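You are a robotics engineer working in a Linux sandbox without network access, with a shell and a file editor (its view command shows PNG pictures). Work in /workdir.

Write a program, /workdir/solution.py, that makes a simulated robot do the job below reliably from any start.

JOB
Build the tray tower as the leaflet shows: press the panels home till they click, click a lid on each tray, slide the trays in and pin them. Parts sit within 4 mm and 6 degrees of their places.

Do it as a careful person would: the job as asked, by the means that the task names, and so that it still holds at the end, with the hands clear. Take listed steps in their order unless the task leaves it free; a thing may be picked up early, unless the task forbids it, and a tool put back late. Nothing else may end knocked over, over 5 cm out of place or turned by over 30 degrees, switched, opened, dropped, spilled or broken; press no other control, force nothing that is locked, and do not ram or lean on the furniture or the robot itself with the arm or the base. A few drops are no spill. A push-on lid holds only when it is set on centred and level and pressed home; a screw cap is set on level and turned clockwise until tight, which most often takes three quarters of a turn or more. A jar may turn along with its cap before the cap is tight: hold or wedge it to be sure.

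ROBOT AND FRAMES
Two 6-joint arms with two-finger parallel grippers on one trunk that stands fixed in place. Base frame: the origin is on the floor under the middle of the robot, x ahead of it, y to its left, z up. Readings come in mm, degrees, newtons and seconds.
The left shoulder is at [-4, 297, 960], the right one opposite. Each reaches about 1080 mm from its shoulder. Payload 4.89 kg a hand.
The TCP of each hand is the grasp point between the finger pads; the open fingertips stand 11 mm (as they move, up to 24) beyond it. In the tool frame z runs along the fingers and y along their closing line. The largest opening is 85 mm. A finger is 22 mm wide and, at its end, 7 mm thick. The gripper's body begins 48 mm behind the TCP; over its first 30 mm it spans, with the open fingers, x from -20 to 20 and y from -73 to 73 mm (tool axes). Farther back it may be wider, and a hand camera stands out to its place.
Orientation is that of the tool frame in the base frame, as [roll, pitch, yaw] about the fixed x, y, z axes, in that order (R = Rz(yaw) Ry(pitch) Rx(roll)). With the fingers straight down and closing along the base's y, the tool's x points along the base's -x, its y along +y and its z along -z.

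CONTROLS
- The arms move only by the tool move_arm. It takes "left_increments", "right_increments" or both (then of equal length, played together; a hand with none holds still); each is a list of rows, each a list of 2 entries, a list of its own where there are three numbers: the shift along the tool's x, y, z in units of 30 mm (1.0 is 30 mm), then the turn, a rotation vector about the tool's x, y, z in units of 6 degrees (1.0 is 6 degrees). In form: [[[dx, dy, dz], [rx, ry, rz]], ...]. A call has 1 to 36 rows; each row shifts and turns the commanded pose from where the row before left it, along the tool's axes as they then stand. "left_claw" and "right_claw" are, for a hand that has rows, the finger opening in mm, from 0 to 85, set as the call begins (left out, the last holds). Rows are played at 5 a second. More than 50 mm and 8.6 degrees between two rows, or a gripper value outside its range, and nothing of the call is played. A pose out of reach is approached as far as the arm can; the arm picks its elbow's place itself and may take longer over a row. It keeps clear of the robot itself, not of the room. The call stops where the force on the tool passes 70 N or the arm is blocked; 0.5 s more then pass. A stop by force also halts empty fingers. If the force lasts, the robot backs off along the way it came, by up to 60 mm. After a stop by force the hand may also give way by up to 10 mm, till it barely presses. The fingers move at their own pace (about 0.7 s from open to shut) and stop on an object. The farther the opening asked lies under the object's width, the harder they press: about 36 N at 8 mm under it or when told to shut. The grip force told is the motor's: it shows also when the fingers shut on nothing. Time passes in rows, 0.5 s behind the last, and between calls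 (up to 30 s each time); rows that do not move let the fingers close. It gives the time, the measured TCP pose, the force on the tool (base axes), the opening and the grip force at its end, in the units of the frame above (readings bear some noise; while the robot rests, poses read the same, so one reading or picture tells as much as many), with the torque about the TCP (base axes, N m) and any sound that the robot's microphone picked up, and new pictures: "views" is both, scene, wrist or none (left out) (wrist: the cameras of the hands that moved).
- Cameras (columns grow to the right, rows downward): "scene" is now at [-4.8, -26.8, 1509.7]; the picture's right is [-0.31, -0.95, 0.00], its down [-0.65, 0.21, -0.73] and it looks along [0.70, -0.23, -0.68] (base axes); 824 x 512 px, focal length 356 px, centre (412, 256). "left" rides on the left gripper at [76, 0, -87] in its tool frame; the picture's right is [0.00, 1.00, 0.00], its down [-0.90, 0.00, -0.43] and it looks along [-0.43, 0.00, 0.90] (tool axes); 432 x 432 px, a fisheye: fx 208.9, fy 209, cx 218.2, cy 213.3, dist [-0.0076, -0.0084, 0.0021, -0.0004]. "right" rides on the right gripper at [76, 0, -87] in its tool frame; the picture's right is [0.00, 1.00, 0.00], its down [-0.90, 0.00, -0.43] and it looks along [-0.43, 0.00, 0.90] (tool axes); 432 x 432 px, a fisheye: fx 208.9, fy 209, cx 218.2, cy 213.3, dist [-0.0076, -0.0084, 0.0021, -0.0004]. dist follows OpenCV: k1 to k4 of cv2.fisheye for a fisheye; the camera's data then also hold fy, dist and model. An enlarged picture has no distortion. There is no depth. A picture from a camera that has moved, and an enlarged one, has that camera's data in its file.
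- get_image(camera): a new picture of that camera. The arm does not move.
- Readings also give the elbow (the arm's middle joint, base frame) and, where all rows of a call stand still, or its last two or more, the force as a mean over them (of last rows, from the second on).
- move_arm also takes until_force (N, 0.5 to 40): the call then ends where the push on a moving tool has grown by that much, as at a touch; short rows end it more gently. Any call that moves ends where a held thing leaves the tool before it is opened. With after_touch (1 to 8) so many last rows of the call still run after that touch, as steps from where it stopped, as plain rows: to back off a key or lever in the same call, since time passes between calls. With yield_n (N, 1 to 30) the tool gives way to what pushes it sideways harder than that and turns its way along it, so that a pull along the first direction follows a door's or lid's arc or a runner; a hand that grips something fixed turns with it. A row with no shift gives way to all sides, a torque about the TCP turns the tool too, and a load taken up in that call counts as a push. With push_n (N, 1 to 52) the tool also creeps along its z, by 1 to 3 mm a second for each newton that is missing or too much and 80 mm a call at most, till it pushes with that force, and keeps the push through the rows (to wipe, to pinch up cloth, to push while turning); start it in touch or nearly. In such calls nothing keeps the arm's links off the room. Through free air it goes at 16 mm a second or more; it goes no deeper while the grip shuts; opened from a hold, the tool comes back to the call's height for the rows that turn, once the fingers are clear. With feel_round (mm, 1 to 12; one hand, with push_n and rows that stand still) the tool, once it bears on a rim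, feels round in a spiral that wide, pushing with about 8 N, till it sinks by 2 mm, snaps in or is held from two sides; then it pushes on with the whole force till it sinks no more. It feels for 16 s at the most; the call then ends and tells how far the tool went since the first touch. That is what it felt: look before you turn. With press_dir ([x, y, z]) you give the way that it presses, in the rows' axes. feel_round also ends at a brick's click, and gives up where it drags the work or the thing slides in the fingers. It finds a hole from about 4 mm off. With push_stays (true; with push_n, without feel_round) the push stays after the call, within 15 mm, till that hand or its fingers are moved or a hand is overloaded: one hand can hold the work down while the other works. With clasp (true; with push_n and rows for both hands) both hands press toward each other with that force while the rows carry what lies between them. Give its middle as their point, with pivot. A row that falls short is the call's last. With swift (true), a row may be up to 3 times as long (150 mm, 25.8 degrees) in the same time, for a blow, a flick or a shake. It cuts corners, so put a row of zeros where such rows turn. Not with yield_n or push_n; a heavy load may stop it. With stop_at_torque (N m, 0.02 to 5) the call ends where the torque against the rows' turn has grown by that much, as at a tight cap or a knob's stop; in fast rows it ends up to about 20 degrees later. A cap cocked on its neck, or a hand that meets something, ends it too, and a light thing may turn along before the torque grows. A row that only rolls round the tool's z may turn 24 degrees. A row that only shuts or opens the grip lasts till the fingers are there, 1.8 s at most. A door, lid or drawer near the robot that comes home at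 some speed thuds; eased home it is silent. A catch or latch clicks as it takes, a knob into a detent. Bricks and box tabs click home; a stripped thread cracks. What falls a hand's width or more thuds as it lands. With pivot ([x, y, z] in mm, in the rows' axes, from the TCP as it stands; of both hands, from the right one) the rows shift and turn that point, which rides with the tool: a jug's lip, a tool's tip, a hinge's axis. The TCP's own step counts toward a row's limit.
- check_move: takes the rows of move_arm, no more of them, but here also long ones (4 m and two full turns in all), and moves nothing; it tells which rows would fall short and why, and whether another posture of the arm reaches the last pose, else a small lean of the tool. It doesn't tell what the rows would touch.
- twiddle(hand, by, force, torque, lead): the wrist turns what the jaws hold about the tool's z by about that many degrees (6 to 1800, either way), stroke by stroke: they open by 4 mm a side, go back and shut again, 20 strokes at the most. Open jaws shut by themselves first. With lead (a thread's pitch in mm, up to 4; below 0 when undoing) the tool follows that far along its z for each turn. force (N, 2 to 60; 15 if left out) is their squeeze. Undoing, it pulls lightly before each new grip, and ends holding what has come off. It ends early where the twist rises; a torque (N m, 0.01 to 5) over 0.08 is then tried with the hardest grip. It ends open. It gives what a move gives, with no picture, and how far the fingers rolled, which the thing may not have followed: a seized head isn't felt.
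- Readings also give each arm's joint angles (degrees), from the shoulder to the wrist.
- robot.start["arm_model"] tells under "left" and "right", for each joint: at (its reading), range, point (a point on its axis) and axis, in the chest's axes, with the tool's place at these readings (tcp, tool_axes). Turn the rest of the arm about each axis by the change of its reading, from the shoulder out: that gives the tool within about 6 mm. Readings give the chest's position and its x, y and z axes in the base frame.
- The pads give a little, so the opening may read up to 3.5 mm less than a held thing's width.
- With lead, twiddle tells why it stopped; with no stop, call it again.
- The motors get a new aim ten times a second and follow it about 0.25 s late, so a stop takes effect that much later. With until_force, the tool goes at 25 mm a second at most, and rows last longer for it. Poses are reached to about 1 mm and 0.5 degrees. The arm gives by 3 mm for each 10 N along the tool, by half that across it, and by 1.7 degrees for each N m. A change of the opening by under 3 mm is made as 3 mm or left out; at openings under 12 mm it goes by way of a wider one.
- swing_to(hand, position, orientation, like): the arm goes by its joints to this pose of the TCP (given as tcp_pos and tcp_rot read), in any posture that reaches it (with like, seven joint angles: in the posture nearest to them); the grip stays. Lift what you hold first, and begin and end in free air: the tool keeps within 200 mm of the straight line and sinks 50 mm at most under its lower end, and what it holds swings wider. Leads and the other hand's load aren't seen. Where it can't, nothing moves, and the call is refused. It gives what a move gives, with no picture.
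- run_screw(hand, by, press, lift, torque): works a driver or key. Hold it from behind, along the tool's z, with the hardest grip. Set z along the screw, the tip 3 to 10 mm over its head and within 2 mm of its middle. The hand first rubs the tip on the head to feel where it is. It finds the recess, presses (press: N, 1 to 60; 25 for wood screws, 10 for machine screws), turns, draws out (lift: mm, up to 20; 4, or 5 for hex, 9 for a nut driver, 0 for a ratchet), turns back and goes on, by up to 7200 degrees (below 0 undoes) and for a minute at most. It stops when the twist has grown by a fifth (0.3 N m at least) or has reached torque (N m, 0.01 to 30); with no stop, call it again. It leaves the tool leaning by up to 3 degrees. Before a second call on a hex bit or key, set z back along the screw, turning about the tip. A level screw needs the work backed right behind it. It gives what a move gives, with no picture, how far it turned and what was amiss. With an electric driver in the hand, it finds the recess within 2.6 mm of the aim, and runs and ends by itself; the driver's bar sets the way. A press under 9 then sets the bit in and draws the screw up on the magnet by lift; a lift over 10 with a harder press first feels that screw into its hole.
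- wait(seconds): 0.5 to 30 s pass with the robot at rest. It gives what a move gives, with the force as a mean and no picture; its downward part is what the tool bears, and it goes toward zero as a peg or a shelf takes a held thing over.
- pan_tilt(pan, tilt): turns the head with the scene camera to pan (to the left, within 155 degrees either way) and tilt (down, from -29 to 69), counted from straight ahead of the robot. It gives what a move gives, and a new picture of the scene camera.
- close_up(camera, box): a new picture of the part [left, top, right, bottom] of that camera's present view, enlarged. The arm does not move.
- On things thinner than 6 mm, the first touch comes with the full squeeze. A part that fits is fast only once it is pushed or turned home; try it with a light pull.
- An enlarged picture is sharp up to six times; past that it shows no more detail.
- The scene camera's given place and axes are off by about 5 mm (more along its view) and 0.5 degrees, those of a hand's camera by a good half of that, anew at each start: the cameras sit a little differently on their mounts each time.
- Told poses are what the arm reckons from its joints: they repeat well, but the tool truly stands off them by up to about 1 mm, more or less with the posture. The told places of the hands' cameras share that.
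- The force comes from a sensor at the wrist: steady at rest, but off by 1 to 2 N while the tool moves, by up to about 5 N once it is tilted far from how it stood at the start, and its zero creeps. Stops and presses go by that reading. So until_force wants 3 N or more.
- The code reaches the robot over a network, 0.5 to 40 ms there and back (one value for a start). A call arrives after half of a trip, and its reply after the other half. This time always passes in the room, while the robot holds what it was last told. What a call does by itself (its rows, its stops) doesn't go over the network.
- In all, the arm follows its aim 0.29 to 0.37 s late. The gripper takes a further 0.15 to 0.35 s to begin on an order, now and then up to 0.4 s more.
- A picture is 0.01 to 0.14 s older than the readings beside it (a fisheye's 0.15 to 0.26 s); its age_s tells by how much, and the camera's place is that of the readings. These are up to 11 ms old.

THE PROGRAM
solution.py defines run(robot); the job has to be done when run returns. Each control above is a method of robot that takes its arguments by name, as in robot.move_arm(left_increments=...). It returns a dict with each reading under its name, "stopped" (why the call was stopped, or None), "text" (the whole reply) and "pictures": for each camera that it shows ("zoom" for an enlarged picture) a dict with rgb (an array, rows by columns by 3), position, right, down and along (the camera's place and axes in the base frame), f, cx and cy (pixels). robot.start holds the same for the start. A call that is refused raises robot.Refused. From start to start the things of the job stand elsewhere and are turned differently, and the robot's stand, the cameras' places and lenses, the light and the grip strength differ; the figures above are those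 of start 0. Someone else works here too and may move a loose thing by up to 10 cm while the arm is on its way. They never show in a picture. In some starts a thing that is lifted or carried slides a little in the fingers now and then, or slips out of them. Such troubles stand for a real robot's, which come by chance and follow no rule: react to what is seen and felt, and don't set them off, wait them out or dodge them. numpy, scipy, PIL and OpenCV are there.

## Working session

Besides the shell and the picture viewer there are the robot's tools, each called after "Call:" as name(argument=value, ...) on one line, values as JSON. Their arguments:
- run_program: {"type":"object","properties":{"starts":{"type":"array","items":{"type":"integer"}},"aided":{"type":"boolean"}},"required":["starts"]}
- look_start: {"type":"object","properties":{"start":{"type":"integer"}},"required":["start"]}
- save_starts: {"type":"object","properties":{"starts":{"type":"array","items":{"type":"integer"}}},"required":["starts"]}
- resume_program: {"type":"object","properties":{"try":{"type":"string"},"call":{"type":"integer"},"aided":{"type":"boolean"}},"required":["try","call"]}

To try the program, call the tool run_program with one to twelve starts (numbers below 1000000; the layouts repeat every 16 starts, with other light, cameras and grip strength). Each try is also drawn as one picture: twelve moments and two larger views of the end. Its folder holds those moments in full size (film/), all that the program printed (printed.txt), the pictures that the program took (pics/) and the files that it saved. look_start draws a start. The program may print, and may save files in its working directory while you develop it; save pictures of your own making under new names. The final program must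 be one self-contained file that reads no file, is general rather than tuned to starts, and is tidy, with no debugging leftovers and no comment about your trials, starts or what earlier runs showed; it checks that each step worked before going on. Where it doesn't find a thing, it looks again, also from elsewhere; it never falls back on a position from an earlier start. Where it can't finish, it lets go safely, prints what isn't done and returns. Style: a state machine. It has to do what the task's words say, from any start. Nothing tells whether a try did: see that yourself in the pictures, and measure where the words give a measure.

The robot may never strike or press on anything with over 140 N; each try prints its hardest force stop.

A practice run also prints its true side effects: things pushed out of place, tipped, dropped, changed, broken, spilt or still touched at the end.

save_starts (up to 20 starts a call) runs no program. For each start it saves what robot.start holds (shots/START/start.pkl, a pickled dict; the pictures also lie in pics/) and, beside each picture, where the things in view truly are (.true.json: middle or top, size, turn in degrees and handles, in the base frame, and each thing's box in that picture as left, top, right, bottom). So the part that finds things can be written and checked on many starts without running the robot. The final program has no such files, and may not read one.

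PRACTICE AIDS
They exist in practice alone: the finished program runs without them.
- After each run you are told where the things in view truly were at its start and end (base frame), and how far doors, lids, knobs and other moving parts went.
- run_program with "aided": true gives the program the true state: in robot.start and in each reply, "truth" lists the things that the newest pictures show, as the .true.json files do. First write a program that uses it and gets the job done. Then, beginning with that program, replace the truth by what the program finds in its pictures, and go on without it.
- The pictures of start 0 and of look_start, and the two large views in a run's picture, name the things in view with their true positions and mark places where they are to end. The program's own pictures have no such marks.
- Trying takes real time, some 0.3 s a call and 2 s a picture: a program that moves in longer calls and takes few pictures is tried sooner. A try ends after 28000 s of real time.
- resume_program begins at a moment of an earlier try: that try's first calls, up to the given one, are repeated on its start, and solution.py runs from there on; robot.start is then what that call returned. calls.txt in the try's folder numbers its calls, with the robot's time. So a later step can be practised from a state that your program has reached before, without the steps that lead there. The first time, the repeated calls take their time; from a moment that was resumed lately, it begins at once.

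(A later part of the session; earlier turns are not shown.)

```bash
cd /workdir && wc -l src/*.py && cat src/g_plan.py
```

```text
   156 src/a_geometry.py
   245 src/b_parts.py
   202 src/c_vision.py
    88 src/d_arm.py
   290 src/e_survey.py
   419 src/f_motion.py
   382 src/g_plan.py
   344 src/h_eyes.py
   450 src/i_builder.py
  2576 total


# ---------------------------------------------------------------- choosing grasps and places

class State(Enum):
    SURVEY = auto()
    SEARCH = auto()
    PLAN = auto()
    PICK = auto()
    CARRY = auto()
    PRESS = auto()
    SLIDE = auto()
    THREAD = auto()
    LAY = auto()
    RELEASE = auto()
    CHECK = auto()
    RECOVER = auto()
    FINISH = auto()
    DONE = auto()


HOVER = 55.0        # the height over a grasp from which the hand looks, and to which it lifts
AMPLE = 14.0        # more room than this makes a move no better
LEASTS = (4, 0, -2)   # the room to spare that is asked of a move, as long as there is such a move
LEANS = (0, 10, -10, 20, -20, 30, -30, 40, -40)
TRAY_ENTRY = -100.0
TRAY_WAY_OUT = (0, -30, 35)
LONGEST_SEARCH = 45.0   # seconds spent on looking for a free spot
FACING = -90.0      # on the table, the heading of a tray or the tower whose front is toward the robot

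Grasp = namedtuple("Grasp", "tool lean width opening cost askew pinch", defaults=(False, (0, 0, 10)))
Move = namedtuple("Move", "thing seat hand grasp")


def grasps_at(spot, yaws, width, opening, cost=0.0, leans=LEANS, askew=False):
    """Tool poses in a part's frame that pinch it at the spot, with the pads' lowest corner at the spot's height."""
    def tool(yaw, lean):
        tips = shift(np.clip(0.24 * lean, -7, 7), 0, 11 * abs(np.sin(np.radians(lean))))
        return shift(*spot) @ turn("z", yaw) @ tips @ pointing(0, lean) @ shift(z=-fingertip(width))

    return [Grasp(tool(yaw, lean), lean, width, opening, cost + max(0.1 * lean, -0.15 * lean), askew)
            for yaw in yaws for lean in leans]


def knob_grasps(height, width, length):
    """Pinches of an oblong knob. Those askew may turn the part; they only serve to fetch it from a corner."""
    spot = (0, 0, height)
    return (grasps_at(spot, ACROSS, width, width + 17) + grasps_at(spot, LENGTHWISE, length, length + 17, 2)
            + grasps_at(spot, (70, 110, -70, -110), width, width + 26, 9, LEANS[3:], askew=True)
            + grasps_at(spot, (20, 160, -20, -160), length, length + 17, 11, LEANS[3:], askew=True))


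def lying_grasps(width, depth, align, height, angles, cost=0.0):
    """Pinches across the y of a part that lies on either side, with the fingers at the angles to its z.

    The pads reach depth under its middle. Of the heights at which they meet it, align picks the one that is height.
    """
    pad = gripper_boxes(width)[0].wire(0.25) * (1, 0, 1)
    grasps = []
    for side, roll, angle in itertools.product((0, 180), (0, 180), angles):
        tool = pointing(0, -angle) @ turn("z", roll)
        tool = shift(x=-depth - apply(tool, pad)[:, 0].min()) @ tool
        meeting = pad[apply(tool, pad)[:, 0] < depth + 0.6]
        tool = turn("z", side) @ shift(z=height - align(apply(tool, meeting)[:, 2])) @ tool
        grasps.append(Grasp(tool, angle, width, min(width + 14, OPEN), cost + 3 * (not roll),
                            pinch=meeting.mean(axis=0)))
    return grasps


def tab_grasps(foot_width):
    """Pinches of a lying panel's tabs, close to its shoulders."""
    return (lying_grasps(30, 2.4, np.min, PANEL_HEIGHT + 0.6, (30, 37, 45), 6)
            + lying_grasps(30, 2.4, np.min, PANEL_HEIGHT + 1.2, (90, 105), 5)
            + lying_grasps(foot_width, 2.4, np.max, -1.8, (90, 105, 135, 145), 4)
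            + lying_grasps(foot_width, 2.4, np.max, -3.5, (75,), 5))


ACROSS, LENGTHWISE = (90, -90), (0, 180)
GRASPS = {
    **dict.fromkeys(PANELS, grasps_at((0, 0, PANEL_HEIGHT - 22), ACROSS, PANEL_THICKNESS, 24, 0, (0, 10, 20, 30, 40))
                    + grasps_at((0, 0, PANEL_HEIGHT - 22), ACROSS, PANEL_THICKNESS, 24, 4, (-10, -20, -30, -40))),
    "top": knob_grasps(TOP_PLATE + 3, 14, 44),
    "lid": knob_grasps(LID_PLATE + 1.3, 12, 36),
    "pin": grasps_at((0, 0, PIN_LENGTH - PIN_HEAD + 2), range(0, 360, 30), 18, 38),
}
LYING_GRASPS = {
    "back": [grasp for height in (105, 70, 35) for grasp in lying_grasps(68, 2.4, np.mean, height, (35, 45, 55, 90))]
            + tab_grasps(40),
    "purple": tab_grasps(60),
    "teal": tab_grasps(74),
    "pin": lying_grasps(18, 6, np.mean, PIN_LENGTH - PIN_HEAD / 2, (35, 45, 55, 90))
           + [grasp for height in (90, 50) for grasp in lying_grasps(6, 3.5, np.mean, height, (45, 90), 4)],
}
TRAY_GRASPS = (grasps_at((0, -65, 2), ACROSS, 26, 40, 1, LEANS + (15, 25, 35))
               + grasps_at((0, 0, 3), ACROSS, 54, 68) + grasps_at((0, 25, 3), ACROSS, 54, 68, 1))
OPEN_TRAY_GRASPS = (grasps_at((0, -57.5, 4.5), LENGTHWISE, 33, 48, 2) + grasps_at((0, 42.5, 4.5), LENGTHWISE, 3, 20, 6)
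                    + grasps_at((25.5, 0, 4.5), ACROSS, 3, 20, 6) + grasps_at((-25.5, 0, 4.5), ACROSS, 3, 20, 6))


def grasps_of(thing):
    """The ways to hold a part. A closed tray can be lifted by its lid, and the base by its top or else by a panel."""
    handles = ([child for child in thing.children if child.kind in ("lid", "top")]
               or [child for child in thing.children if child.fitted])
    riders = [grasp._replace(tool=child.offset @ grasp.tool, cost=grasp.cost + 1)
              for child in handles for grasp in GRASPS[child.kind] if not grasp.askew]
    grasps = TRAY_GRASPS + (riders or OPEN_TRAY_GRASPS) if thing.kind in TRAYS else GRASPS.get(thing.kind, riders)
    if thing.fallen:
        return [grasp for grasp in grasps + LYING_GRASPS.get(thing.kind, [])
                if (thing.place @ grasp.tool)[2, 2] < -0.45]
    return grasps


def in_tower(thing):
    return thing.kind in TRAYS and isinstance(thing.parent, Thing)


def approach(thing, grasp):
    """The shift from which a hand comes to a thing: from above, but from the front to a tray in the tower."""
    if thing.fallen:
        return -HOVER * (thing.place @ grasp.tool)[:3, 2]
    return thing.parent.place[:3, :3] @ TRAY_WAY_OUT if in_tower(thing) else HOVER * UP


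def lift(thing):
    """The shift that takes a thing clear of what it rests in."""
    if in_tower(thing):
        return thing.parent.place[:3, :3] @ (0, TRAY_ENTRY - 12, 2)
    return HOVER * (thing.place[:3, 2] if slant(thing.place) < 30 else UP)


def resting(thing):
    """How a part rests on a level plane: upright, but a panel or the pin on the side that is now its lower one."""
    if thing.kind not in HOLDERS:
        return EYE
    lying = turn("y", -90 if thing.place[2, 0] > 0 else 90) @ shift(*-thing.shape.middle)
    return shift(z=-apply(lying, thing.shape.wire)[:, 2].min()) @ lying


class Seat:
    """Where a part is to go: a pose on its parent (None: on the table), and the shifts that lead there."""

    def __init__(self, parent, offset, lead_in, action, way_out=(0, 0, HOVER)):
        self.parent, self.offset, self.lead_in, self.action, self.way_out = parent, offset, lead_in, action, way_out

    @property
    def frame(self):
        return EYE if self.parent is None else self.parent.place

    def place(self, off=(0, 0, 0)):
        return self.frame @ shift(*off) @ self.offset


def table_seat(place):
    return Seat(None, place, [(0, 0, 35)], State.LAY)


def lid_seats(tray):
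    return [Seat(tray, ON_TRAY @ turn("z", yaw), [(0, 0, 45), (0, 0, 9)], State.PRESS) for yaw in (0, 180)]


def holder_seats(holder, kind):
    yaws, lead_in = (range(0, 360, 30), (70, 47)) if kind == "pin" else ((0, 180), (45, 17))
    return [Seat(holder, IN_HOLDER[kind] @ turn("z", yaw), [(0, 0, z) for z in lead_in], State.LAY) for yaw in yaws]


def tower_seats(base, kind):
    offset = IN_TOWER[kind]
    if kind in TRAYS:
        return [Seat(base, offset, [(0, TRAY_ENTRY - 12, 45), (0, TRAY_ENTRY, 7)], State.SLIDE, TRAY_WAY_OUT)]
    if kind == "pin":
        return [Seat(base, offset @ turn("z", yaw), [(0, 0, 140)], State.THREAD, (0, -10, HOVER))
                for yaw in range(0, 360, 30)]
    if kind == "top":
        return [Seat(base, offset, [(0, 0, 45), (0, 0, 13)], State.PRESS)]
    if kind == "back":
        return [Seat(base, offset, [(0, 0, 45), (0, 0, 17)], State.PRESS)]
    return [Seat(base, offset, [(0, -16, 45), (0, -3, 17)], State.PRESS)]


class Planner:
    """Chooses the next part to move, the hand, the grasp and the seat."""

    def __init__(self, room, parts, hands):
        self.room, self.parts, self.hands = room, parts, hands
        self.base = parts["base"]
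        self.favourite = None
        self.failures = Counter()
        self.seat_margins = {}   # those worked out for the move that is being chosen

    def note_failure(self, move):
        self.failures[move.thing, move.hand, move.grasp.tool.tobytes()] += 1

    def forget_failure(self, move):
        self.failures[move.thing, move.hand, move.grasp.tool.tobytes()] -= 1

    def bed(self, thing):
        """The things that a fallen one may rest on, so that the hand has to come close to them."""
        return [other for other in self.room.things if thing.fallen and not other.root.doubt]

    def pick_margin(self, hand, thing, grasp):
        tools = [shift(*way) @ thing.place @ grasp.tool for way in np.linspace(0, approach(thing, grasp), 4)]
        return self.room.margin(hand, tools, grasp.opening, ignore=[thing],
                                beside=self.bed(thing) + thing.root.family())

    def seat_margin(self, hand, thing, grasp, seat):
        stops = list(seat.lead_in) + [np.array(seat.lead_in[-1]) / 2, (0, 0, 0)]
        beside = seat.parent.root.family() if seat.parent else self.bed(thing)
        margin = self.room.margin(hand, [seat.place(off) @ grasp.tool for off in stops], grasp.width,
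                                  (thing, inv(grasp.tool)), beside=beside)
        if margin < LEASTS[-1]:
            return margin
        leaving = [seat.place(off) @ grasp.tool for off in ((0, 0, 0), seat.way_out)]
        return min(margin, self.room.margin(hand, leaving, grasp.width + 10, ignore=thing.family(), beside=beside))

    def known_seat_margin(self, hand, thing, grasp, seat):
        scene = tuple(other.offset.tobytes() for other in self.room.standing() if other is not thing)
        key = hand, thing, grasp.tool.tobytes(), seat.offset.tobytes(), scene
        if key not in self.seat_margins:
            self.seat_margins[key] = self.seat_margin(hand, thing, grasp, seat)
        return self.seat_margins[key]

    def holds(self, thing, action, steepest=90):
        """Each hand and grasp with its cost, the cheapest first. Pressing is best done upright."""
        options = [(grasp.cost + 0.004 * grasp.lean ** 2 * (action is State.PRESS) + 3 * (hand is not self.favourite)
                    + 2 * (not hand.calibrated) + 4 * self.failures[thing, hand, grasp.tool.tobytes()], hand, grasp)
                   for hand in self.hands if hand.usable for grasp in grasps_of(thing)
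                   if action is not State.PRESS or (abs(grasp.lean) <= steepest and not grasp.askew)]
        return sorted(options, key=lambda option: option[0])

    def has_way(self, move):
        thing, seat, hand, grasp = move
        over, before = shift(*lift(thing)) @ thing.place @ grasp.tool, seat.place(seat.lead_in[0]) @ grasp.tool
        return self.room.route(hand, over, before, grasp.width, (thing, inv(grasp.tool))) is not None

    def direct(self, things, seats, least, steepest=90):
        """The best move that takes one of the things straight to one of the seats, or None."""
        best, best_mark = None, -np.inf
        options = [hold + (thing,) for thing in things for hold in self.holds(thing, seats[0].action, steepest)]
        for cost, hand, grasp, thing in sorted(options, key=lambda option: option[0]):
            for seat in seats:
                needed = max(least, best_mark + cost + 0.01)
                if needed > AMPLE:
                    return best
                margin = min(self.known_seat_margin(hand, thing, grasp, seat), AMPLE)
                if margin >= needed:
                    margin = min(margin, self.pick_margin(hand, thing, grasp))
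                    if margin >= needed and self.has_way(Move(thing, seat, hand, grasp)):
                        best, best_mark = Move(thing, seat, hand, grasp), margin - cost
        return best

    def can_seat(self, thing, seats, least, steepest=90):
        """Whether some hand could put the thing into one of the seats, were it holding it."""
        return any(self.known_seat_margin(hand, thing, grasp, seat) >= least
                   for _, hand, grasp in self.holds(thing, seats[0].action, steepest) for seat in seats)

    def can_pick(self, things, least):
        return any(self.pick_margin(hand, thing, grasp) >= least
                   for thing in things for _, hand, grasp in self.holds(thing, State.LAY))

    def free_spots(self, thing, best_yaw):
        """Poses that keep clear of the table's edges and of all other things, the nearest first.

        They are on the table; but a part that lies flat may also go on top of the rack or the base.
        """
        table, lying = self.room.table.place, thing.kind in HOLDERS
        x, y, _ = apply(inv(table), thing.place[:3, 3])
        spacing, clearance = (20, 7) if lying or thing is self.base else (40, 16)
        steps = spacing * np.arange(-16, 17)
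        spots = sorted(itertools.product(steps, steps, range(-180, 180, 30)),
                       key=lambda spot: np.hypot(*spot[:2]) + abs(spot[2]) * (not lying))
        others, attitude = self.room.boxes(thing.family()), resting(thing)
        solids, centres = Boxes(others), np.array([[box.frame[:3, 3] for box in others]])
        decks = [deck.boxes()[0] for deck in (self.parts["rack"], self.base) if deck.known and thing.kind in PANELS]
        for dx, dy, yaw in spots:
            spot = table @ flat(x + dx, y + dy, 0, best_yaw + yaw)
            height = max([0] + [2 * deck.half[2] for deck in decks
                                if np.all(np.abs(apply(inv(deck.frame), spot[:3, 3])[:2]) < deck.half[:2] - 36)])
            spot = shift(z=height) @ spot @ attitude
            points = apply(inv(table) @ spot, thing.shape.wire)
            if points[:, :2].min() < 20 or points[:, 0].max() > 480 or points[:, 1].max() > TABLE_SIZE[1] - 20:
                continue
            own = Boxes(box.placed(spot) for box in thing.shape.boxes)
            if (solids.clearance(apply(shift(z=clearance * bool(height)) @ table, points)[None])[0] > clearance - 0.5
                    and own.clearance(centres)[0] > 1):
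                yield spot

    def relocation(self, thing, least, suits):
        """A move to a free spot on the table at which suits() holds, or None."""
        holds = [(self.pick_margin(hand, thing, grasp), cost, hand, grasp)
                 for cost, hand, grasp in self.holds(thing, State.LAY)]
        holds = sorted((hold for hold in holds if hold[0] >= least), key=lambda hold: hold[1] - min(hold[0], AMPLE))
        deadline = time.process_time() + LONGEST_SEARCH
        for place in itertools.islice(self.free_spots(thing, FACING), 800 if holds else 0):
            if time.process_time() > deadline:
                break
            seat = table_seat(place)
            move = next((Move(thing, seat, hand, grasp) for _, _, hand, grasp in holds[:10]
                         if self.seat_margin(hand, thing, grasp, seat) >= least + 2), None)
            if move:
                with thing.imagined(place):
                    good = suits()
                if good and self.has_way(move):
                    return move
        return None

    def stands_well(self, thing, least):
        """Whether a tray can go straight into the tower, or the tower can take all that is still out."""
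        if thing.kind in TRAYS:
            return self.direct([thing], tower_seats(self.base, thing.kind), least) is not None
        return thing is not self.base or not self.parts["top"].fitted or all(
            self.can_seat(self.parts[name], tower_seats(self.base, name), least)
            for name in TRAYS + ("pin",) if not self.parts[name].fitted)

    def clearings(self, things, least):
        """Moves that take a neighbour out of the way of the hand that is to pick up one of the things."""
        for other in self.room.standing():
            if other not in things and grasps_of(other):
                with other.imagined(shift(z=-TABLE_HEIGHT)):
                    helps = self.can_pick(things, least + 4)
                if helps:
                    yield self.relocation(other, least, lambda: self.can_pick(things, least + 4)
                                          and self.stands_well(other, least + 2))

    def options(self, things, seats, least):
        """Moves toward getting one of the things into a seat, the plainest first; None for each that fails."""
        host, roomy, steepest = seats[0].parent, least + 2, 20 if least > 0 else 40
        if not self.stands_well(self.base, least):
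            yield self.relocation(self.base, least, lambda: self.stands_well(self.base, least + 6))
        yield self.direct(things, seats, least, steepest=30 if least > 0 else 90)
        if not self.can_pick(things, least):
            yield from self.clearings(things, least)
        elif things[0].parent is not None:
            yield self.relocation(host, least, lambda: self.direct(things, seats, roomy, steepest))
        elif self.can_seat(things[0], seats, roomy, steepest):
            for thing in things:
                yield self.relocation(thing, least, lambda: self.direct([thing], seats, roomy, steepest))
        else:
            if not self.can_pick([host], least):
                yield from self.clearings([host], least)
            yield self.relocation(host, least, lambda: self.can_seat(things[0], seats, least + 6, steepest)
                                  and self.stands_well(host, roomy))

    def homes(self, thing):
        """The seats in the holder that a part came from, if it has one."""
        holder = self.parts.get(HOLDERS.get(thing.kind))
        return holder_seats(holder, thing.kind) if holder and holder.known else []

    def rescues(self, thing, seats, least):
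        """Moves that take a fallen thing to one of the seats, to its holder, or to where it lies better."""
        homes = self.homes(thing)
        if thing.kind in PANELS:   # turned round in the rack, it may be hard to get into the tower
            goals = [goal for goal in (seats, homes[:1], homes[1:] * (least <= 0)) if goal]
        else:
            goals = [goal for goal in (seats, homes) if goal]
        for goal in goals:
            yield self.direct([thing], goal, least)
        if self.can_pick([thing], least):
            yield self.relocation(thing, least, lambda: thing.kind not in HOLDERS
                                  or any(self.direct([thing], goal, least + 2) for goal in goals))
        else:
            yield from self.clearings([thing], least)

    def put_away(self, move):
        """A seat for the held thing that is no step forward: its holder, or a free spot on the table."""
        thing, _, hand, grasp = move
        grasp = grasp._replace(tool=inv(thing.offset))
        spots = self.free_spots(thing, heading(inv(self.room.table.place) @ thing.place))
        return next((seat for seat in itertools.chain(self.homes(thing), map(table_seat, itertools.islice(spots, 200)))
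                     if self.seat_margin(hand, thing, grasp, seat) >= 0), None)

    def next_move(self, name):
        """The next move toward fitting the named part, or None if there is none."""
        part, self.seat_margins = self.parts[name], {}
        things, seats = [part], tower_seats(self.base, name)
        if name in TRAYS and not part.children:
            things, seats = [thing for thing in self.room.standing() if thing.kind == "lid"], lid_seats(part)
        ready = seats[0].parent.known and not seats[0].parent.fallen
        searches = [self.rescues(thing, seats if ready and thing in things else [], least)
                    for thing in self.room.fallen() for least in LEASTS]
        things = [thing for thing in things if thing.known and not thing.fallen]
        searches += [self.options(things, seats, least) for least in LEASTS if ready and things]
        return next(filter(None, itertools.chain(*searches)), None)
```

```bash
cd /workdir && cat src/b_parts.py; cat dev/v.py; cat build.sh
```

```text
# ---------------------------------------------------------------- the parts

UP = AXES[2]
TINTS = {  # weights on the contrasts in R, G and B that tell a part from what lies round it; the stronger set counts
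    "white": [(0.0, 0.3, 0.7)], "wood": [(0.5, 0.6, -0.1)], "black": [(-0.4, -0.3, -0.3)],
    "grey": [(-2.0, 0.0, 2.0), (-0.2, -0.2, -0.2)], "steel": [(0.0, 0.3, 0.7), (-0.4, -0.3, -0.3)],
    "teal": [(-1.0, 0.7, 0.3)], "purple": [(0.3, -1.2, 0.9)], "green": [(-0.8, 1.1, -0.3)],
    "yellow": [(0.5, 0.5, -1.0)], "red": [(1.0, -0.7, -0.3)], "blue": [(-0.8, 0.0, 0.8)],
    "brown": [(2.0, 0.0, -2.0), (-0.4, -0.3, -0.3)],
}


class Shape:
    """A part's solid boxes, and points on those of its edges that show in pictures."""

    def __init__(self):
        self.boxes = []
        self.coloured = []
        self.rows = []

    def solid(self, box, tint=None):
        self.boxes.append(box)
        if tint:
            self.coloured.append((box, tint))

    def point(self, place, tangent, face_a, face_b, tint, outline_only=False, bulge=0.0):
        self.rows.append(np.r_[place, unit(tangent), face_a, face_b, TINTS[tint][0], TINTS[tint][-1],
                               outline_only, bulge])

    def edge(self, start, end, face_a, face_b, tint, outline_only=False, bulge=0.0, spacing=2.5):
        start, end = np.array(start, float), np.array(end, float)
        count = max(2, int(np.linalg.norm(end - start) / spacing))
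        for share in (np.arange(count) + 0.5) / count:
            self.point(start + share * (end - start), end - start, face_a, face_b, tint, outline_only, bulge)

    def rectangle(self, xs, ys, z, tint, trim=0.7, face=UP, sense=1, **options):
        """The rim of a level face; sense -1 makes it the rim of a hole."""
        for side in (0, 1):
            out = (2 * side - 1) * sense
            self.edge((xs[side], ys[0] + trim, z), (xs[side], ys[1] - trim, z), face, (out, 0, 0), tint, **options)
            self.edge((xs[0] + trim, ys[side], z), (xs[1] - trim, ys[side], z), face, (0, out, 0), tint, **options)

    def block(self, xs, ys, zs, tint, radius=0.0, outline_only=False):
        """A solid box whose upright corners may be rounded."""
        self.solid(Box(xs, ys, zs), tint)
        self.rectangle(xs, ys, zs[1], tint, radius + 0.7, outline_only=outline_only)
        if tint != "wood":   # shaded wood looks like the table
            self.rectangle(xs, ys, zs[0], tint, radius + 0.7, face=-UP, outline_only=True)
        if not radius:
            for i, j in itertools.product((0, 1), repeat=2):
                self.edge((xs[i], ys[j], zs[0] + 0.7), (xs[i], ys[j], zs[1] - 0.7),
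                          (2 * i - 1, 0, 0), (0, 2 * j - 1, 0), tint, outline_only)

    def circle(self, centre, radius, tint, face=UP, sense=1, painted=False, count=16, **options):
        for angle in np.linspace(0, 2 * np.pi, count, endpoint=False):
            out = np.array([np.cos(angle), np.sin(angle), 0])
            side = 0.01 * out - face if painted else sense * out
            self.point(np.array(centre) + radius * out, np.cross(UP, out), face, side, tint, **options)

    def rod(self, radius, zs, tint, spacing):
        """An upright cylinder. Its outline lies wherever its side turns away from the camera."""
        self.solid(Box(around(0, 0.7 * radius), around(0, 0.7 * radius), zs), tint)
        for bulge in (radius, -radius):
            self.edge((0, 0, zs[0] + 2), (0, 0, zs[1] - 2), UP, UP, tint, bulge=bulge, spacing=spacing)

    def done(self):
        table = np.array(self.rows)
        self.points, self.tangents, self.face_a, self.face_b = np.split(table[:, :12], 4, axis=1)
        self.tints = table[:, 12:18].reshape(-1, 2, 3)
        self.outline_only, self.bulge = table[:, 18] > 0, table[:, 19]
        self.wire = np.vstack([box.wire(max(12, box.half.max() / 10)) for box in self.boxes])
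        self.middle = (self.wire.min(axis=0) + self.wire.max(axis=0)) / 2
        return self


def around(middle, half):
    return middle - half, middle + half


BASE_HEIGHT = 18.0
PANEL_HEIGHT = 132.0     # between the shoulders
PANEL_THICKNESS = 6.0
FOOT_TAB = 11.5
HEAD_TAB = 7.5
PANEL_X = 31.0
PIN_Y = -52.0
TRAY_HOLE_Y = -62.5
TRAY_HEIGHT = 14.0
LID_LIP = 3.8
LID_PLATE = 6.0
LID_HEIGHT = 14.5
TOP_PLATE = 8.0
TOP_HEIGHT = 28.0
RAILS = (4.0, 36.0, 68.0, 100.0)   # their upper faces, over the base
PIN_LENGTH = 140.0
PIN_HEAD = 16.0
TABLE_HEIGHT = 740.0
TABLE_SIZE = (790.0, 833.0)   # front to back, wall to left edge


def base_shape():
    """Origin under its middle; the trays enter from -y, the purple side stands at +x."""
    shape = Shape()
    shape.block((-60, 60), (-80, 80), (0, BASE_HEIGHT), "white", radius=10)
    for xs, ys in ((around(0, 20.4), around(58.5, 3.4)), (around(PANEL_X, 3.4), around(10, 30.4)),
                   (around(-PANEL_X, 3.4), around(-15, 12.4)), (around(-PANEL_X, 3.4), around(35, 12.4))):
        shape.rectangle(xs, ys, BASE_HEIGHT - 0.8, "white", sense=-1)
    shape.circle((47, 10, BASE_HEIGHT), 5, "purple", painted=True)
    shape.circle((-47, 10, BASE_HEIGHT), 5, "teal", painted=True)
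    return shape.done()


def panel_shape(half_width, tint, tabs, rail_side, fallen=False):
    """Origin in the middle of the lower shoulder; x runs through the panel. A fallen one shows its tabs and rails."""
    shape = Shape()
    shape.block((-3, 3), (-half_width, half_width), (0, PANEL_HEIGHT), tint, outline_only=fallen)
    for ys, root, tip in [((-15, 15), PANEL_HEIGHT, PANEL_HEIGHT + HEAD_TAB)] + [(ys, 0, -FOOT_TAB) for ys in tabs]:
        taper = tip - 2.5 * np.sign(tip)
        if fallen:
            shape.block((-3, 3), ys, sorted((root, taper)), tint, outline_only=True)
            shape.block((-1, 1), (ys[0] + 2, ys[1] - 2), sorted((taper, tip)), tint, outline_only=True)
        else:
            shape.solid(Box((-3, 3), ys, (root, tip)))
    for side in () if fallen else (1, -1):   # a held panel is seen edge on: only the edges across it tell how it sits
        for y, z, half, face in ((half_width, 0, 2.2, -UP), (half_width, PANEL_HEIGHT, 2.2, UP),
                                 (15, PANEL_HEIGHT, 2, UP), (13, PANEL_HEIGHT + HEAD_TAB, 0.6, UP)):
            shape.edge((-half, side * y, z), (half, side * y, z), face, (0, side, 0), tint, spacing=half / 4)
    for rail in RAILS if rail_side else ():
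        shape.block(sorted((3 * rail_side, 8 * rail_side)), (-half_width, half_width), (rail - 4, rail), tint,
                    outline_only=True)
        for z, face in ((rail, UP), (rail - 4, -UP)) if fallen else ():
            shape.edge((8 * rail_side, 4 - half_width, z), (8 * rail_side, half_width - 4, z), face, face, tint,
                       spacing=5)
    return shape.done()


def top_shape():
    """Origin on its underside, midway between the side slots."""
    shape = Shape()
    shape.block((-41.7, 41.7), (-44.8, 53.8), (0, TOP_PLATE), "white", radius=4)
    for xs, ys in ((around(0, 15.4), around(48.5, 3.4)), (around(PANEL_X, 3.4), around(0, 15.4)),
                   (around(-PANEL_X, 3.4), around(0, 15.4))):
        shape.rectangle(xs, ys, TOP_PLATE, "white", sense=-1)
    shape.solid(Box((-7, 7), (-22, 22), (TOP_PLATE, TOP_HEIGHT)))
    return shape.done()


def tray_shape(tint):
    """Origin under the middle of its body; the handle points to -y."""
    shape = Shape()
    shape.block((-27, 27), (-44, 44), (0, TRAY_HEIGHT), tint, radius=4, outline_only=True)
    shape.block((-13, 13), (-74, -44), (0, TRAY_HEIGHT), tint, outline_only=True)
    shape.edge((-12, -74, TRAY_HEIGHT), (12, -74, TRAY_HEIGHT), UP, (0, -1, 0), tint)
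    shape.circle((0, TRAY_HOLE_Y, TRAY_HEIGHT - 2), 4.5, tint, sense=-1)
    return shape.done()


def lid_shape():
    """Origin under its middle."""
    shape = Shape()
    shape.block((-27, 27), (-44, 44), (LID_LIP, LID_PLATE), "white", radius=4, outline_only=True)
    shape.solid(Box((-24, 24), (-41, 41), (0, LID_LIP)))
    shape.solid(Box((-6, 6), (-18, 18), (LID_PLATE, LID_HEIGHT)))
    for end in (1, -1):   # what shows of it between the fingers that hold its tray
        for y, half in ((44, 11), (18, 4)):
            shape.edge((-half, end * y, LID_PLATE), (half, end * y, LID_PLATE), UP, (0, end, 0), "white",
                       spacing=half / 3)
    return shape.done()


def rack_shape():
    shape = Shape()
    shape.block((-110, 110), (-55, 55), (0, 18), "wood", radius=6)
    return shape.done()


def pin_block_shape():
    shape = Shape()
    shape.block((-30, 30), (-30, 30), (0, 45), "wood", radius=5)
    return shape.done()


def pin_shape():
    """Origin at its tip."""
    shape = Shape()
    shape.rod(3, (0, PIN_LENGTH - PIN_HEAD), "steel", spacing=5)
    shape.rod(9, (PIN_LENGTH - PIN_HEAD, PIN_LENGTH), "black", spacing=1.5)
    shape.circle((0, 0, 0.5), 2.5, "steel", face=-UP, count=32, outline_only=True)
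    shape.circle((0, 0, PIN_LENGTH - PIN_HEAD), 9, "black", face=-UP, count=24, outline_only=True)
    shape.circle((0, 0, PIN_LENGTH - 1), 8.5, "black", count=24, outline_only=True)
    return shape.done()


def leaflet_shape():
    """Origin in the middle of its foot; it leans back toward +x."""
    shape = Shape()
    board = turn("y", -60.5)
    shape.solid(Box((0, 301), (-210, 210), (-6, 0), board))
    shape.coloured += [(Box((4, 40), (-210, 210), (0, 2)), "white"), (Box((-30, -4), (-210, 210), (0, 2)), "brown"),
                       (Box((-4, 24), (-290, -226), (0, 2)), "brown")]
    shape.solid(Box((0, 160), (-210, 210), (0, 4)))
    corners = apply(board, [(0, -210, 0), (301, -210, 0), (301, 210, 0), (0, 210, 0)])
    for start, end in zip(corners, np.roll(corners, -1, axis=0)):
        out = unit(np.cross(end - start, board[:3, 2]))
        shape.edge(start, end, board[:3, 2], 0.01 * out - board[:3, 2], "white", spacing=8)
    return shape.done()


def table_shape():
    """Origin on its top, at the front corner by the wall; x runs to the back, y to the left."""
    shape = Shape()
    depth, width = TABLE_SIZE
    shape.solid(Box((0, depth), (0, width), (-25, -1)))
    shape.edge((0, 0, 0), (depth, 0, 0), UP, (0, -0.01, -1), "brown", spacing=8)
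    shape.edge((0, width, 0), (depth, width, 0), UP, (0, 0.01, -1), "brown", spacing=8)
    shape.edge((0, 0, 0), (0, width, 0), UP, (-0.01, 0, -1), "white", spacing=8)
    return shape.done()


TRAYS = ("green", "yellow", "red", "blue")   # from the bottom up, as in the leaflet
PANEL_BUILDS = {"back": (34, "grey", [(-20, 20)], 0), "purple": (45, "purple", [(-30, 30)], -1),
                "teal": (45, "teal", [(-37, -13), (13, 37)], 1)}
PANELS = tuple(PANEL_BUILDS)
SHAPES = {
    "base": base_shape(), "top": top_shape(), "lid": lid_shape(), "rack": rack_shape(),
    "block": pin_block_shape(), "pin": pin_shape(), "leaflet": leaflet_shape(), "table": table_shape(),
    **{kind: panel_shape(*build) for kind, build in PANEL_BUILDS.items()},
    **{colour: tray_shape(colour) for colour in TRAYS},
}
FALLEN_SHAPES = SHAPES | {kind: panel_shape(*build, fallen=True) for kind, build in PANEL_BUILDS.items()}
NEARLY_SYMMETRIC = {"top": shift(y=9) @ turn("z", 180), "base": turn("z", 180)}
LOOSE = PANELS + TRAYS + ("top", "lid", "pin")
HOLDERS = {**dict.fromkeys(PANELS, "rack"), "pin": "block"}
IN_HOLDER = {"back": flat(0, 0, 18, 90), "purple": shift(85, 0, 18), "teal": shift(-85, 0, 18), "pin": shift(z=5)}
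ON_TRAY = shift(z=TRAY_HEIGHT - LID_LIP)
IN_TOWER = {
    "back": flat(0, 58.5, BASE_HEIGHT, 90),
    "purple": flat(PANEL_X, 10, BASE_HEIGHT, 0),
    "teal": flat(-PANEL_X, 10, BASE_HEIGHT, 0),
    "top": shift(0, 10, BASE_HEIGHT + PANEL_HEIGHT),
    "pin": shift(0, PIN_Y, BASE_HEIGHT + RAILS[-1] + TRAY_HEIGHT + PIN_HEAD - PIN_LENGTH),
    **{colour: shift(0, PIN_Y - TRAY_HOLE_Y, BASE_HEIGHT + rail) for colour, rail in zip(TRAYS, RAILS)},
}
"""v.py RUN n n n : overlays of the fits saved by dbg.py"""
from util import *
def mkbox(f,h): return Box(*[(-x,x) for x in h],f)
def loadf(run,n):
    d=pickle.load(open(glob.glob(f'/workdir/runs/{run}*/f{n:03d}.pkl')[0],'rb')); p=Picture.__new__(Picture); p.__dict__.update(d)
    p.rgb=p.rgb.astype('float32'); p.boxes=[mkbox(*b) for b in d['boxes']]; return p
def asfit(p,k):
    g=p.fits[k]; f=Fit.__new__(Fit); f.members=[(FALLEN_SHAPES[n[:-1]] if n[-1]=='*' else SHAPES[n],o) for n,o in g['members']]; f.place=g['place']; f.pictures=[p]; f.grain=max(1,p.scale(f.place[:3,3])/2.5)
    f.blockers=[mkbox(*b) for b in g['blockers']]; f.mount=g['mount']; f.play=g['play']; f.prior=g['prior']; return f
def refit(p,k,play=None,prior=None,**o):
    f=asfit(p,k); P=f.prior if prior is None else prior
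    return Fit(f.members,P,p,f.play if play is None else play,f.blockers,frame=P@f.mount,**o)
def draw(fits,zoom=1.5,gamma=.7,label=''):
    pic=fits[0].pictures[0]; im=(255*(pic.rgb/255)**gamma).astype('uint8'); im=cv2.resize(im,None,fx=zoom,fy=zoom,interpolation=cv2.INTER_CUBIC)
    for f in fits:
        for t in f.traces(round(2*f.grain)):
            o,c=t.offsets(); o=o/f.grain
            for p,a,b,ol in zip(t.pixels,o,c,t.silhouette):
                col=((0,255,0) if ol else (0,200,255)) if abs(a)<1.2 and b>.5 else (255,0,0); q=(p+.5)*zoom-.5
                cv2.circle(im,(int(q[0]*16),int(q[1]*16)),18,col,-1,cv2.LINE_AA,4)
    cv2.putText(im,label,(4,16),0,.55,(255,255,0),1); return Image.fromarray(im)
import os; RE=os.environ.get("RE")
if __name__=="__main__":
    ims=[]; run=sys.argv[1]
    for a in sys.argv[2:]:
        if '_' in a: run=a; continue
        p=loadf(run,int(a)); ims.append(draw([(refit if RE else asfit)(p,k) for k in range(len(p.fits))],1.25,label=run+' '+a))
    mont(ims,'/workdir/m0.png',3 if len(ims)!=4 else 2)
#!/bin/bash
# build.sh [extra files]: concatenates src/*.py (+ extras) into solution.py
cd /workdir; cat src/*.py "$@" > solution.py; cat src/*.py dev/nodbg.py > dev/S.py
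```

```bash
cd /workdir && cat src/i_builder.py
```

```text
# ---------------------------------------------------------------- the state machine

STEPS = PANELS + ("top",) + TRAYS + ("pin",)
HARDEST_PRESS = 56.0
MOST_TRIES = 24   # moves and setbacks for one step of the leaflet
MOST_MISSES = 3   # failed tries at a seat, before the thing is put down and taken anew
PROBES = ((0, 0), (1.3, 0), (-1.3, 0), (0, 1.1), (0, -1.1), (2.6, 0), (-2.6, 0), (0, 2.2), (0, -2.2), (4, 0), (-4, 0))


def make_parts():
    """All things, in the order in which they are best looked for."""
    parts = {name: Thing(name) for name in ("rack", "block") + TRAYS + ("leaflet", "base", "top") + PANELS + ("pin",)}
    parts.update({f"lid {number}": Thing(f"lid {number}", "lid") for number in range(1, len(TRAYS) + 1)})
    for name, offset in IN_HOLDER.items():
        parts[name].put(offset, parts[HOLDERS[name]])
    return parts


class Builder:
    """Each state is a method that does one step, checks it and returns the next state, or raises a Setback."""

    def __init__(self, robot):
        self.link = Link(robot)
        self.parts = make_parts()
        self.room = Room(list(self.parts.values()))
        self.hands = [Hand(name, self.link, self.room) for name in HANDS]
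        for hand, other in zip(self.hands, reversed(self.hands)):
            hand.other = other
        self.eyes = Eyes(self.link, self.room, self.parts, self.hands)
        self.planner = Planner(self.room, self.parts, self.hands)
        self.hand = None       # the one at work; the other rests
        self.move = None
        self.retreat = None    # where the hand backs off to if the present step fails
        self.focus = None      # where the present step takes place
        self.misses = 0        # failed tries at the seat with the present hold
        self.tries = Counter()

    def run(self):
        state = State.SURVEY
        while state is not State.DONE:
            try:
                debug("--", state.name, self.link.reading["clock"])
                state = getattr(self, state.name.lower())()
            except Exception as setback:   # whatever went wrong, the hand has to let go safely and get clear
                print(f"{state.name.lower()}: {setback}")
                debug(*([] if isinstance(setback, Setback) else ["CRASH", __import__("traceback").format_exc()]))
                if isinstance(setback, NoWay):
                    self.room.bumps.clear()
                state = self.after_setback(state)
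        undone = [name for name in STEPS if not self.parts[name].fitted]
        print("Not done: " + ", ".join(undone) if undone else "The tray tower is built and pinned.")

    def step(self):
        """The part that the leaflet asks for next."""
        return next((name for name in STEPS if not self.parts[name].fitted), None)

    def after_setback(self, state):
        task = "finish" if state is State.FINISH else "survey" if state is State.SURVEY else self.step()
        self.tries[task] += 1
        if task == "finish":
            return State.FINISH if self.tries[task] < 3 else State.DONE
        if task == "survey":
            return State.SURVEY if self.tries[task] < 5 else State.DONE
        return State.RECOVER if self.tries[task] < MOST_TRIES else State.FINISH

    # ---- helpers

    def lost(self):
        return [thing.name for thing in self.room.missing() if thing.kind != "leaflet"]

    def look_round(self, point):
        self.eyes.look_over(self.hand, point)
        if self.hand.calibrated and any(thing.kind in LOOSE and thing.losses for thing in self.room.missing()):
            self.eyes.hunt(self.hand, point)
            self.eyes.look_over(self.hand, point)

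    def choose_rest(self, hand):
        """Parks the hand where it hides the least of the table from the head."""
        table, area = self.room.table.place, self.eyes.work_area()
        side = np.sign(hand.foot[1])
        view = copy.copy(self.eyes.scene_lens)

        def hiding(tool):
            view.boxes, view.balls = [], hand.balls(tool)
            return view.hidden(area).mean() - 0.0002 * side * apply(inv(table), tool[:3, 3])[1]

        rests = [flat(*hand.foot[:2], height, heading(table) + side * swing) @ shift(x=out) @ pointing(0)
                 for swing in range(-40, 70, 8) for out, height in ((380, 1180), (320, 1130))]
        for tool in sorted(rests, key=hiding):
            if self.room.margin(hand, [tool], OPEN) > 12:
                with suppress(NoWay):
                    hand.travel(tool)
                    return tool
        return hand.aim

    def park(self, hand):
        if difference(hand.aim, hand.rest)[0] > 10:
            hand.travel(hand.rest)

    def take_up(self, hand):
        """Makes this the hand at work."""
        self.park(hand.other)
        self.hand = self.planner.favourite = hand
        if not hand.calibrated:
            self.eyes.calibrate(hand)

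    def tool_at(self, off=(0, 0, 0)):
        """The tool pose that puts the held thing this far from its seat."""
        return self.move.seat.place(off) @ inv(self.move.thing.offset)

    def gone_in(self):
        """How far the held thing is from its seat, along the seat's axes."""
        seat = self.move.seat
        return (self.move.thing.place[:3, 3] - seat.place()[:3, 3]) @ seat.frame[:3, :3]

    def holding(self):
        grasp, gap = self.move.grasp, self.hand.gap
        return 8 < gap < grasp.opening - 3 if grasp.askew else max(1.2, grasp.width - 5) < gap < grasp.width + 3

    def check_hold(self):
        if not self.holding():
            raise Setback(f"the {self.move.thing.name} is not held as it should be")

    def confirm(self, thing, picture, refine=True):
        """Makes sure that the place of a thing is known exactly."""
        if self.eyes.locate(thing, picture, refine=refine) in (Sight.GONE, Sight.DOUBTFUL):
            self.focus = thing.place[:3, 3]
            thing.go_missing()
            raise Setback(f"the {thing.name} is not where it was")
        if thing.doubt > 2 * EXACT:
            raise Setback(f"the {thing.name} does not show well")

    def look_down_at(self, thing):
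        """Measures a thing from just over it, together with what it stands in or on."""
        root = thing.root
        picture = self.hand.picture(apply(root.place, root.wire()))
        if root.kind in HOLDERS.values():
            self.eyes.check_holder(root, picture, thing)
        if not thing.known:
            raise Setback(f"the {thing.name} does not stand in its holder")
        self.confirm(root, picture)

    def look_at_seat(self, refine):
        """Measures the held thing and what it is to go on, in one picture."""
        thing, seat, hand, _ = self.move
        self.check_hold()
        host = seat.parent and seat.parent.root
        picture = hand.picture(np.vstack([apply(each.place, each.wire()) for each in (thing, host) if each]))
        if self.eyes.see_load(hand, picture) in (Sight.GONE, Sight.DOUBTFUL) and seat.action is not State.LAY:
            raise self.miss("does not sit in the fingers as it should")
        if host and seat.action is not State.SLIDE:
            self.confirm(host, picture, refine)

    def miss(self, what):
        self.misses += 1
        return Setback(f"the {self.move.thing.name} {what}")

    def probes(self):
        """Shifts round the seat, first along the way in which the fingers hold the thing least surely."""
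        ways = unit(self.hand.aim[:3, :2].T * (1, 1, 0)) @ self.move.seat.frame[:3, :3]
        return np.array(PROBES) @ ways

    def lower(self, depth, step):
        """Lowers the held thing to this height over its seat. Tells whether something bore it before."""
        unloaded = self.hand.force
        while self.gone_in()[2] > depth:
            self.hand.slide_by((0, 0, -np.clip(self.gone_in()[2] + 0.5, step, 4.5)), 1.5)
            debug("down", self.gone_in(), self.hand.force - unloaded)
            self.check_hold()
            if (self.hand.force - unloaded)[2] > 2.5:
                return self.gone_in()[2] > depth
        return False

    def enter(self):
        """Brings the held thing past the rim of its seat, or else to where it has sunk the deepest."""
        thing, seat, hand, _ = self.move
        over, heights, clicks = seat.lead_in[-1][2] - 2, [], self.link.clicks
        for probe in self.probes():
            hand.settle(self.tool_at(probe + (0, 0, over)), thing.offset[:3, 3])
            if not self.lower(max(over - 8, over / 2), 2) or self.link.clicks > clicks:
                return
            heights.append((self.gone_in()[2] + 0.2 * np.linalg.norm(probe), tuple(probe)))
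            hand.slide_by((0, 0, over - self.gone_in()[2] + 1), 3)
        hand.settle(self.tool_at(np.add(min(heights)[1], (0, 0, over))), thing.offset[:3, 3])

    def set_down(self):
        """Lowers the held thing until something bears it. Tells whether that is its seat."""
        return self.lower(-18, 1.5) and self.gone_in()[2] < 6

    # ---- states

    def survey(self):
        """Finds the table, takes the arms out of the head's view and looks for all things."""
        tries = self.tries["survey"]
        first = self.link.robot.start
        if tries:
            pan, tilt = first["head pan, tilt"]
            first = self.link.call("pan_tilt", pan=pan + (12, -12, 25, -25)[tries - 1], tilt=tilt)
        self.eyes.find_table(first["pictures"]["scene"])
        rests = [self.choose_rest(hand) for hand in self.hands]
        self.eyes.find_table(self.link.picture("scene", None, None))
        self.eyes.scan_scene()
        for hand, rest in zip(self.hands, rests):
            hand.rests_at(rest)
        middle = apply(self.room.table.place, (200, 330, 0))
        self.hand = self.planner.favourite = min(self.hands, key=lambda hand: np.linalg.norm(hand.foot - middle))
        return State.SEARCH

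    def search(self):
        """Looks for what is missing from ever new places, then measures what only the head has seen."""
        if not self.hand.usable:
            self.take_up(self.hand.other)
        hand = self.hand
        if self.focus is not None:
            self.look_round(self.focus)
        if self.lost():
            if not hand.load:
                self.park(hand)
            self.eyes.scan_scene()
        for spot in itertools.product((170, 380), (400, 180, 650), [0]):
            if self.lost():
                self.look_round(apply(self.room.table.place, spot))
        if self.parts["base"].known:
            self.take_up(hand)
        for thing in self.room.standing():
            if thing.known and thing.doubt > HAND_DOUBT and not hand.load:
                self.eyes.look_over(hand, thing.place[:3, 3])
        if self.lost() and not self.room.fallen():
            raise Setback("cannot find: " + ", ".join(self.lost()))
        return State.PLAN

    def plan(self):
        """Chooses the next move; with a thing in hand, whether to go on with it or to put it away."""
        if self.hand.load:
            thing, seat, hand, grasp = self.move
            grasp = grasp._replace(tool=inv(thing.offset))
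            if self.misses >= MOST_MISSES or self.planner.seat_margin(hand, thing, grasp, seat) < LEASTS[-1] - 1:
                self.planner.note_failure(self.move)
                self.move = self.move._replace(seat=self.planner.put_away(self.move) or seat)
                self.misses = 0
            return State.CARRY
        if self.lost() and not self.room.fallen():
            return State.SEARCH
        self.tries[self.step()] += 1
        if self.step() is None or self.tries[self.step()] > MOST_TRIES:
            return State.FINISH
        move = self.planner.next_move(self.step())
        if move is None:
            raise Setback(f"no hand gets at the {self.step()} part")
        debug("move", move.thing.name, move.seat.parent and move.seat.parent.name, move.hand.name, move.grasp[1:],
              self.planner.pick_margin(move.hand, move.thing, move.grasp), self.planner.seat_margin(move.hand, move.thing, move.grasp, move.seat))
        self.take_up(move.hand)
        self.move, self.misses = move, 0
        return State.PICK

    def pick(self):
        """Looks at the thing from just over it, takes it and lifts it."""
        thing, _, hand, grasp = self.move
        expected = thing.place
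        self.focus = expected[:3, 3]
        self.planner.note_failure(self.move)
        if in_tower(thing):
            self.confirm(thing.root, self.eyes.tower_picture(hand))
        hand.travel(shift(*approach(thing, grasp)) @ thing.place @ grasp.tool, grasp.opening)
        if not in_tower(thing):
            self.look_down_at(thing)
        distance, angle = difference(expected, thing.place)
        if distance > 25 or angle > 15:
            self.planner.forget_failure(self.move)
            return State.PLAN
        if self.planner.pick_margin(hand, thing, grasp) < LEASTS[-1] - 1:
            return State.PLAN
        tool, way_in, way_out = thing.place @ grasp.tool, approach(thing, grasp), lift(thing)
        self.retreat = shift(*way_in) @ tool
        hand.play(line(hand.aim, self.retreat, 10) + line(self.retreat, shift(*0.64 * way_in) @ tool, 10), still=0)
        if hand.play(line(hand.aim, tool, 5), until_force=8):
            raise Setback(f"the fingers meet something on their way down to the {thing.name}")
        hand.settle(tool, (0, 0, 0))
        hand.play([], gap=0, free=False)
        debug("grip", hand.gap, hand.force)
        self.check_hold()
        x, _, z, _, tilt, _ = to_twist(inv(tool) @ hand.place)
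        thing.put(inv(grasp.tool @ from_twist(np.array([x, 0, z, 0, tilt, 0]))), hand)
        hand.load, hand.pinch, thing.losses, self.retreat = thing, grasp.pinch, 0, None
        if hand.slide_by(way_out, 8):
            raise Setback(f"the {thing.name} does not come up")
        debug("lift", hand.gap, hand.force)
        self.check_hold()
        self.planner.forget_failure(self.move)
        return State.CARRY

    def carry(self):
        """Brings the thing up to its seat, looking at both on the way."""
        thing, seat, hand, grasp = self.move
        self.focus = seat.place()[:3, 3]
        if thing.fallen:
            hand.rise(160)
            self.check_hold()
            thing.fallen = thing.kind not in PANELS or grasp.width > PANEL_THICKNESS
        if thing.fallen:
            self.eyes.see_load(hand, hand.picture(), droop=48)
        picture = None
        if seat.action is State.SLIDE:
            picture = self.eyes.tower_picture(hand)
        elif seat.parent and seat.parent.kind in TRAYS:
            picture = self.eyes.tray_picture(hand, seat.parent, heading(self.tool_at()) + 180)
        if picture:
            self.confirm(seat.parent, picture)
        hand.travel(self.tool_at(seat.lead_in[0]))
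        self.look_at_seat(refine=not picture)
        for off in seat.lead_in[1:]:
            self.retreat = self.tool_at(seat.lead_in[0])
            if hand.play(line(hand.aim, self.retreat, 10) + line(self.retreat, self.tool_at(off), 8)):
                raise Setback(f"the {thing.name} does not get to its seat")
            self.look_at_seat(refine=False)
        return seat.action

    def press(self):
        """Sets the thing into its seat and presses, step by step, until it clicks."""
        thing, _, hand, _ = self.move
        clicks, unloaded, touch = self.link.clicks, hand.force, None
        self.enter()
        while self.link.clicks == clicks:
            height, push = self.gone_in()[2], np.linalg.norm(hand.force - unloaded)
            debug("press", self.gone_in(), hand.force - unloaded, hand.gap)
            if touch is None and push > 10:
                touch = height
            slid = touch is not None and height < touch - 4
            if slid or push > (HARDEST_PRESS if height < 8 else 25) or height < -18:
                if slid:
                    thing.put(inv(hand.place) @ shift(z=touch - 1 - height) @ thing.place, hand)
                if thing.kind == "back" and self.gone_in()[2] < 4:   # its faces look alike; only one way round clicks
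                    thing.put(thing.offset @ turn("z", 180), hand)
                raise self.miss("slides in the fingers as it is pressed" if slid else "does not click home")
            hand.slide_by((0, 0, -np.clip(height - 2, 3, 5)), 1.5)
            self.check_hold()
        debug("home", self.gone_in(), hand.force - unloaded)
        return State.RELEASE

    def slide(self):
        """Slides the tray along its rails until it meets the back."""
        thing, seat, hand, _ = self.move
        base = seat.parent
        hand.settle(self.tool_at(seat.lead_in[-1]), apply(thing.offset, (0, 44, 0)))
        self.retreat = self.tool_at((0, TRAY_ENTRY - 12, 4))
        for along, height in ((TRAY_ENTRY + 20, 7), (TRAY_ENTRY + 36, 2.5), (2.5, 1.5)):
            stopped = hand.slide_by(base.place[:3, :3] @ ((0, along, height) - self.gone_in()), 5, until_force=7)
            debug("slide", self.gone_in(), hand.force @ base.place[:3, :3], stopped)
            self.check_hold()
            if (stopped and self.gone_in()[1] < -2) or (along == TRAY_ENTRY + 36 and self.eyes.tower_gives_way(hand)):
                raise self.miss("tray catches in the tower")
        if not self.set_down():
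            raise self.miss("tray does not come to lie on its rails")
        return State.RELEASE

    def thread(self):
        """Lowers the pin through the handles, feeling round where it catches."""
        thing, seat, hand, _ = self.move
        hand.settle(self.tool_at((0, 0, 130)), thing.offset[:3, 3])
        self.retreat = self.tool_at(seat.lead_in[0])
        for probe in self.probes():
            if probe.any():
                hand.play(line(hand.aim, self.tool_at(probe + (0, 0, self.gone_in()[2] + 4)), 2), free=False)
            hand.slide_by((0, 0, -self.gone_in()[2] - 3), 4, until_force=6)
            debug("thread", self.gone_in(), hand.force)
            self.check_hold()
            if self.gone_in()[2] < 3:
                return State.RELEASE
        raise self.miss("does not go through the handles")

    def lay(self):
        """Lowers the thing until the table or its holder bears it."""
        thing, seat, hand, _ = self.move
        self.retreat = self.tool_at(seat.lead_in[0])
        if seat.parent:
            self.enter()
        else:
            hand.settle(self.tool_at((0, 0, 20)), thing.offset[:3, 3])
        if not self.set_down():
            self.misses = MOST_MISSES
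            raise Setback(f"the {thing.name} does not come to rest where it is put down")
        return State.RELEASE

    def release(self):
        """Eases off, opens and draws the hand clear."""
        thing, seat, hand, _ = self.move
        hand.play(line(hand.aim, hand.place, 5), free=False)
        hand.play([], gap=hand.gap + 10, free=False)
        thing.fallen = seat.parent is None and thing.kind in HOLDERS
        thing.put(seat.offset if seat.parent else thing.place if thing.fallen else levelled(thing.place), seat.parent)
        hand.load, self.retreat = None, None
        hand.play(line(hand.aim, shift(*(seat.frame[:3, :3] @ seat.way_out)) @ hand.aim, 10))
        return State.CHECK

    def check(self):
        """Looks whether the thing has stayed where it was let go."""
        thing, seat, hand, _ = self.move
        if seat.action is State.SLIDE:
            picture = self.eyes.tower_picture(hand)
            self.confirm(thing.root, picture)
            self.eyes.see_tray(thing, picture)
            if thing.offset[1, 3] < seat.offset[1, 3] - 2:
                raise Setback(f"the {thing.name} tray stands out of the tower")
            thing.fitted = True
        elif thing.fallen:
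            thing.last = thing.place
            self.eyes.examine(hand, thing)
        else:
            thing.fitted = seat.parent is self.parts["base"]
            self.look_down_at(thing)
        return State.PLAN

    def recover(self):
        """Backs the hand off and takes stock of what it holds."""
        hand, retreat = self.hand, self.retreat
        self.retreat = None
        if hand.load and not self.holding():
            self.focus = hand.load.place[:3, 3]
            hand.load.go_missing()
            hand.load = None
        if self.move and not hand.load:
            hand.play([], gap=max(self.move.grasp.opening, hand.gap + 8), free=False)
        if retreat is not None:
            hand.play(line(hand.aim, retreat, 8))
        if hand.load and 0 < self.misses < MOST_MISSES and not self.room.missing():
            return State.PLAN
        hand.rise(200)
        return State.SEARCH

    def finish(self):
        """Puts down what the hand may still hold, and takes the hands clear."""
        hand = self.hand
        if self.retreat is not None:
            self.recover()
        if hand.load:
            seat = self.planner.put_away(self.move)
            if seat is None:
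                raise Setback(f"there is no place to put the {hand.load.name} down")
            self.move = self.move._replace(seat=seat)
            self.carry()
            self.lay()
            self.release()
        self.park(hand)
        return State.DONE


def run(robot):
    Builder(robot).run()
```

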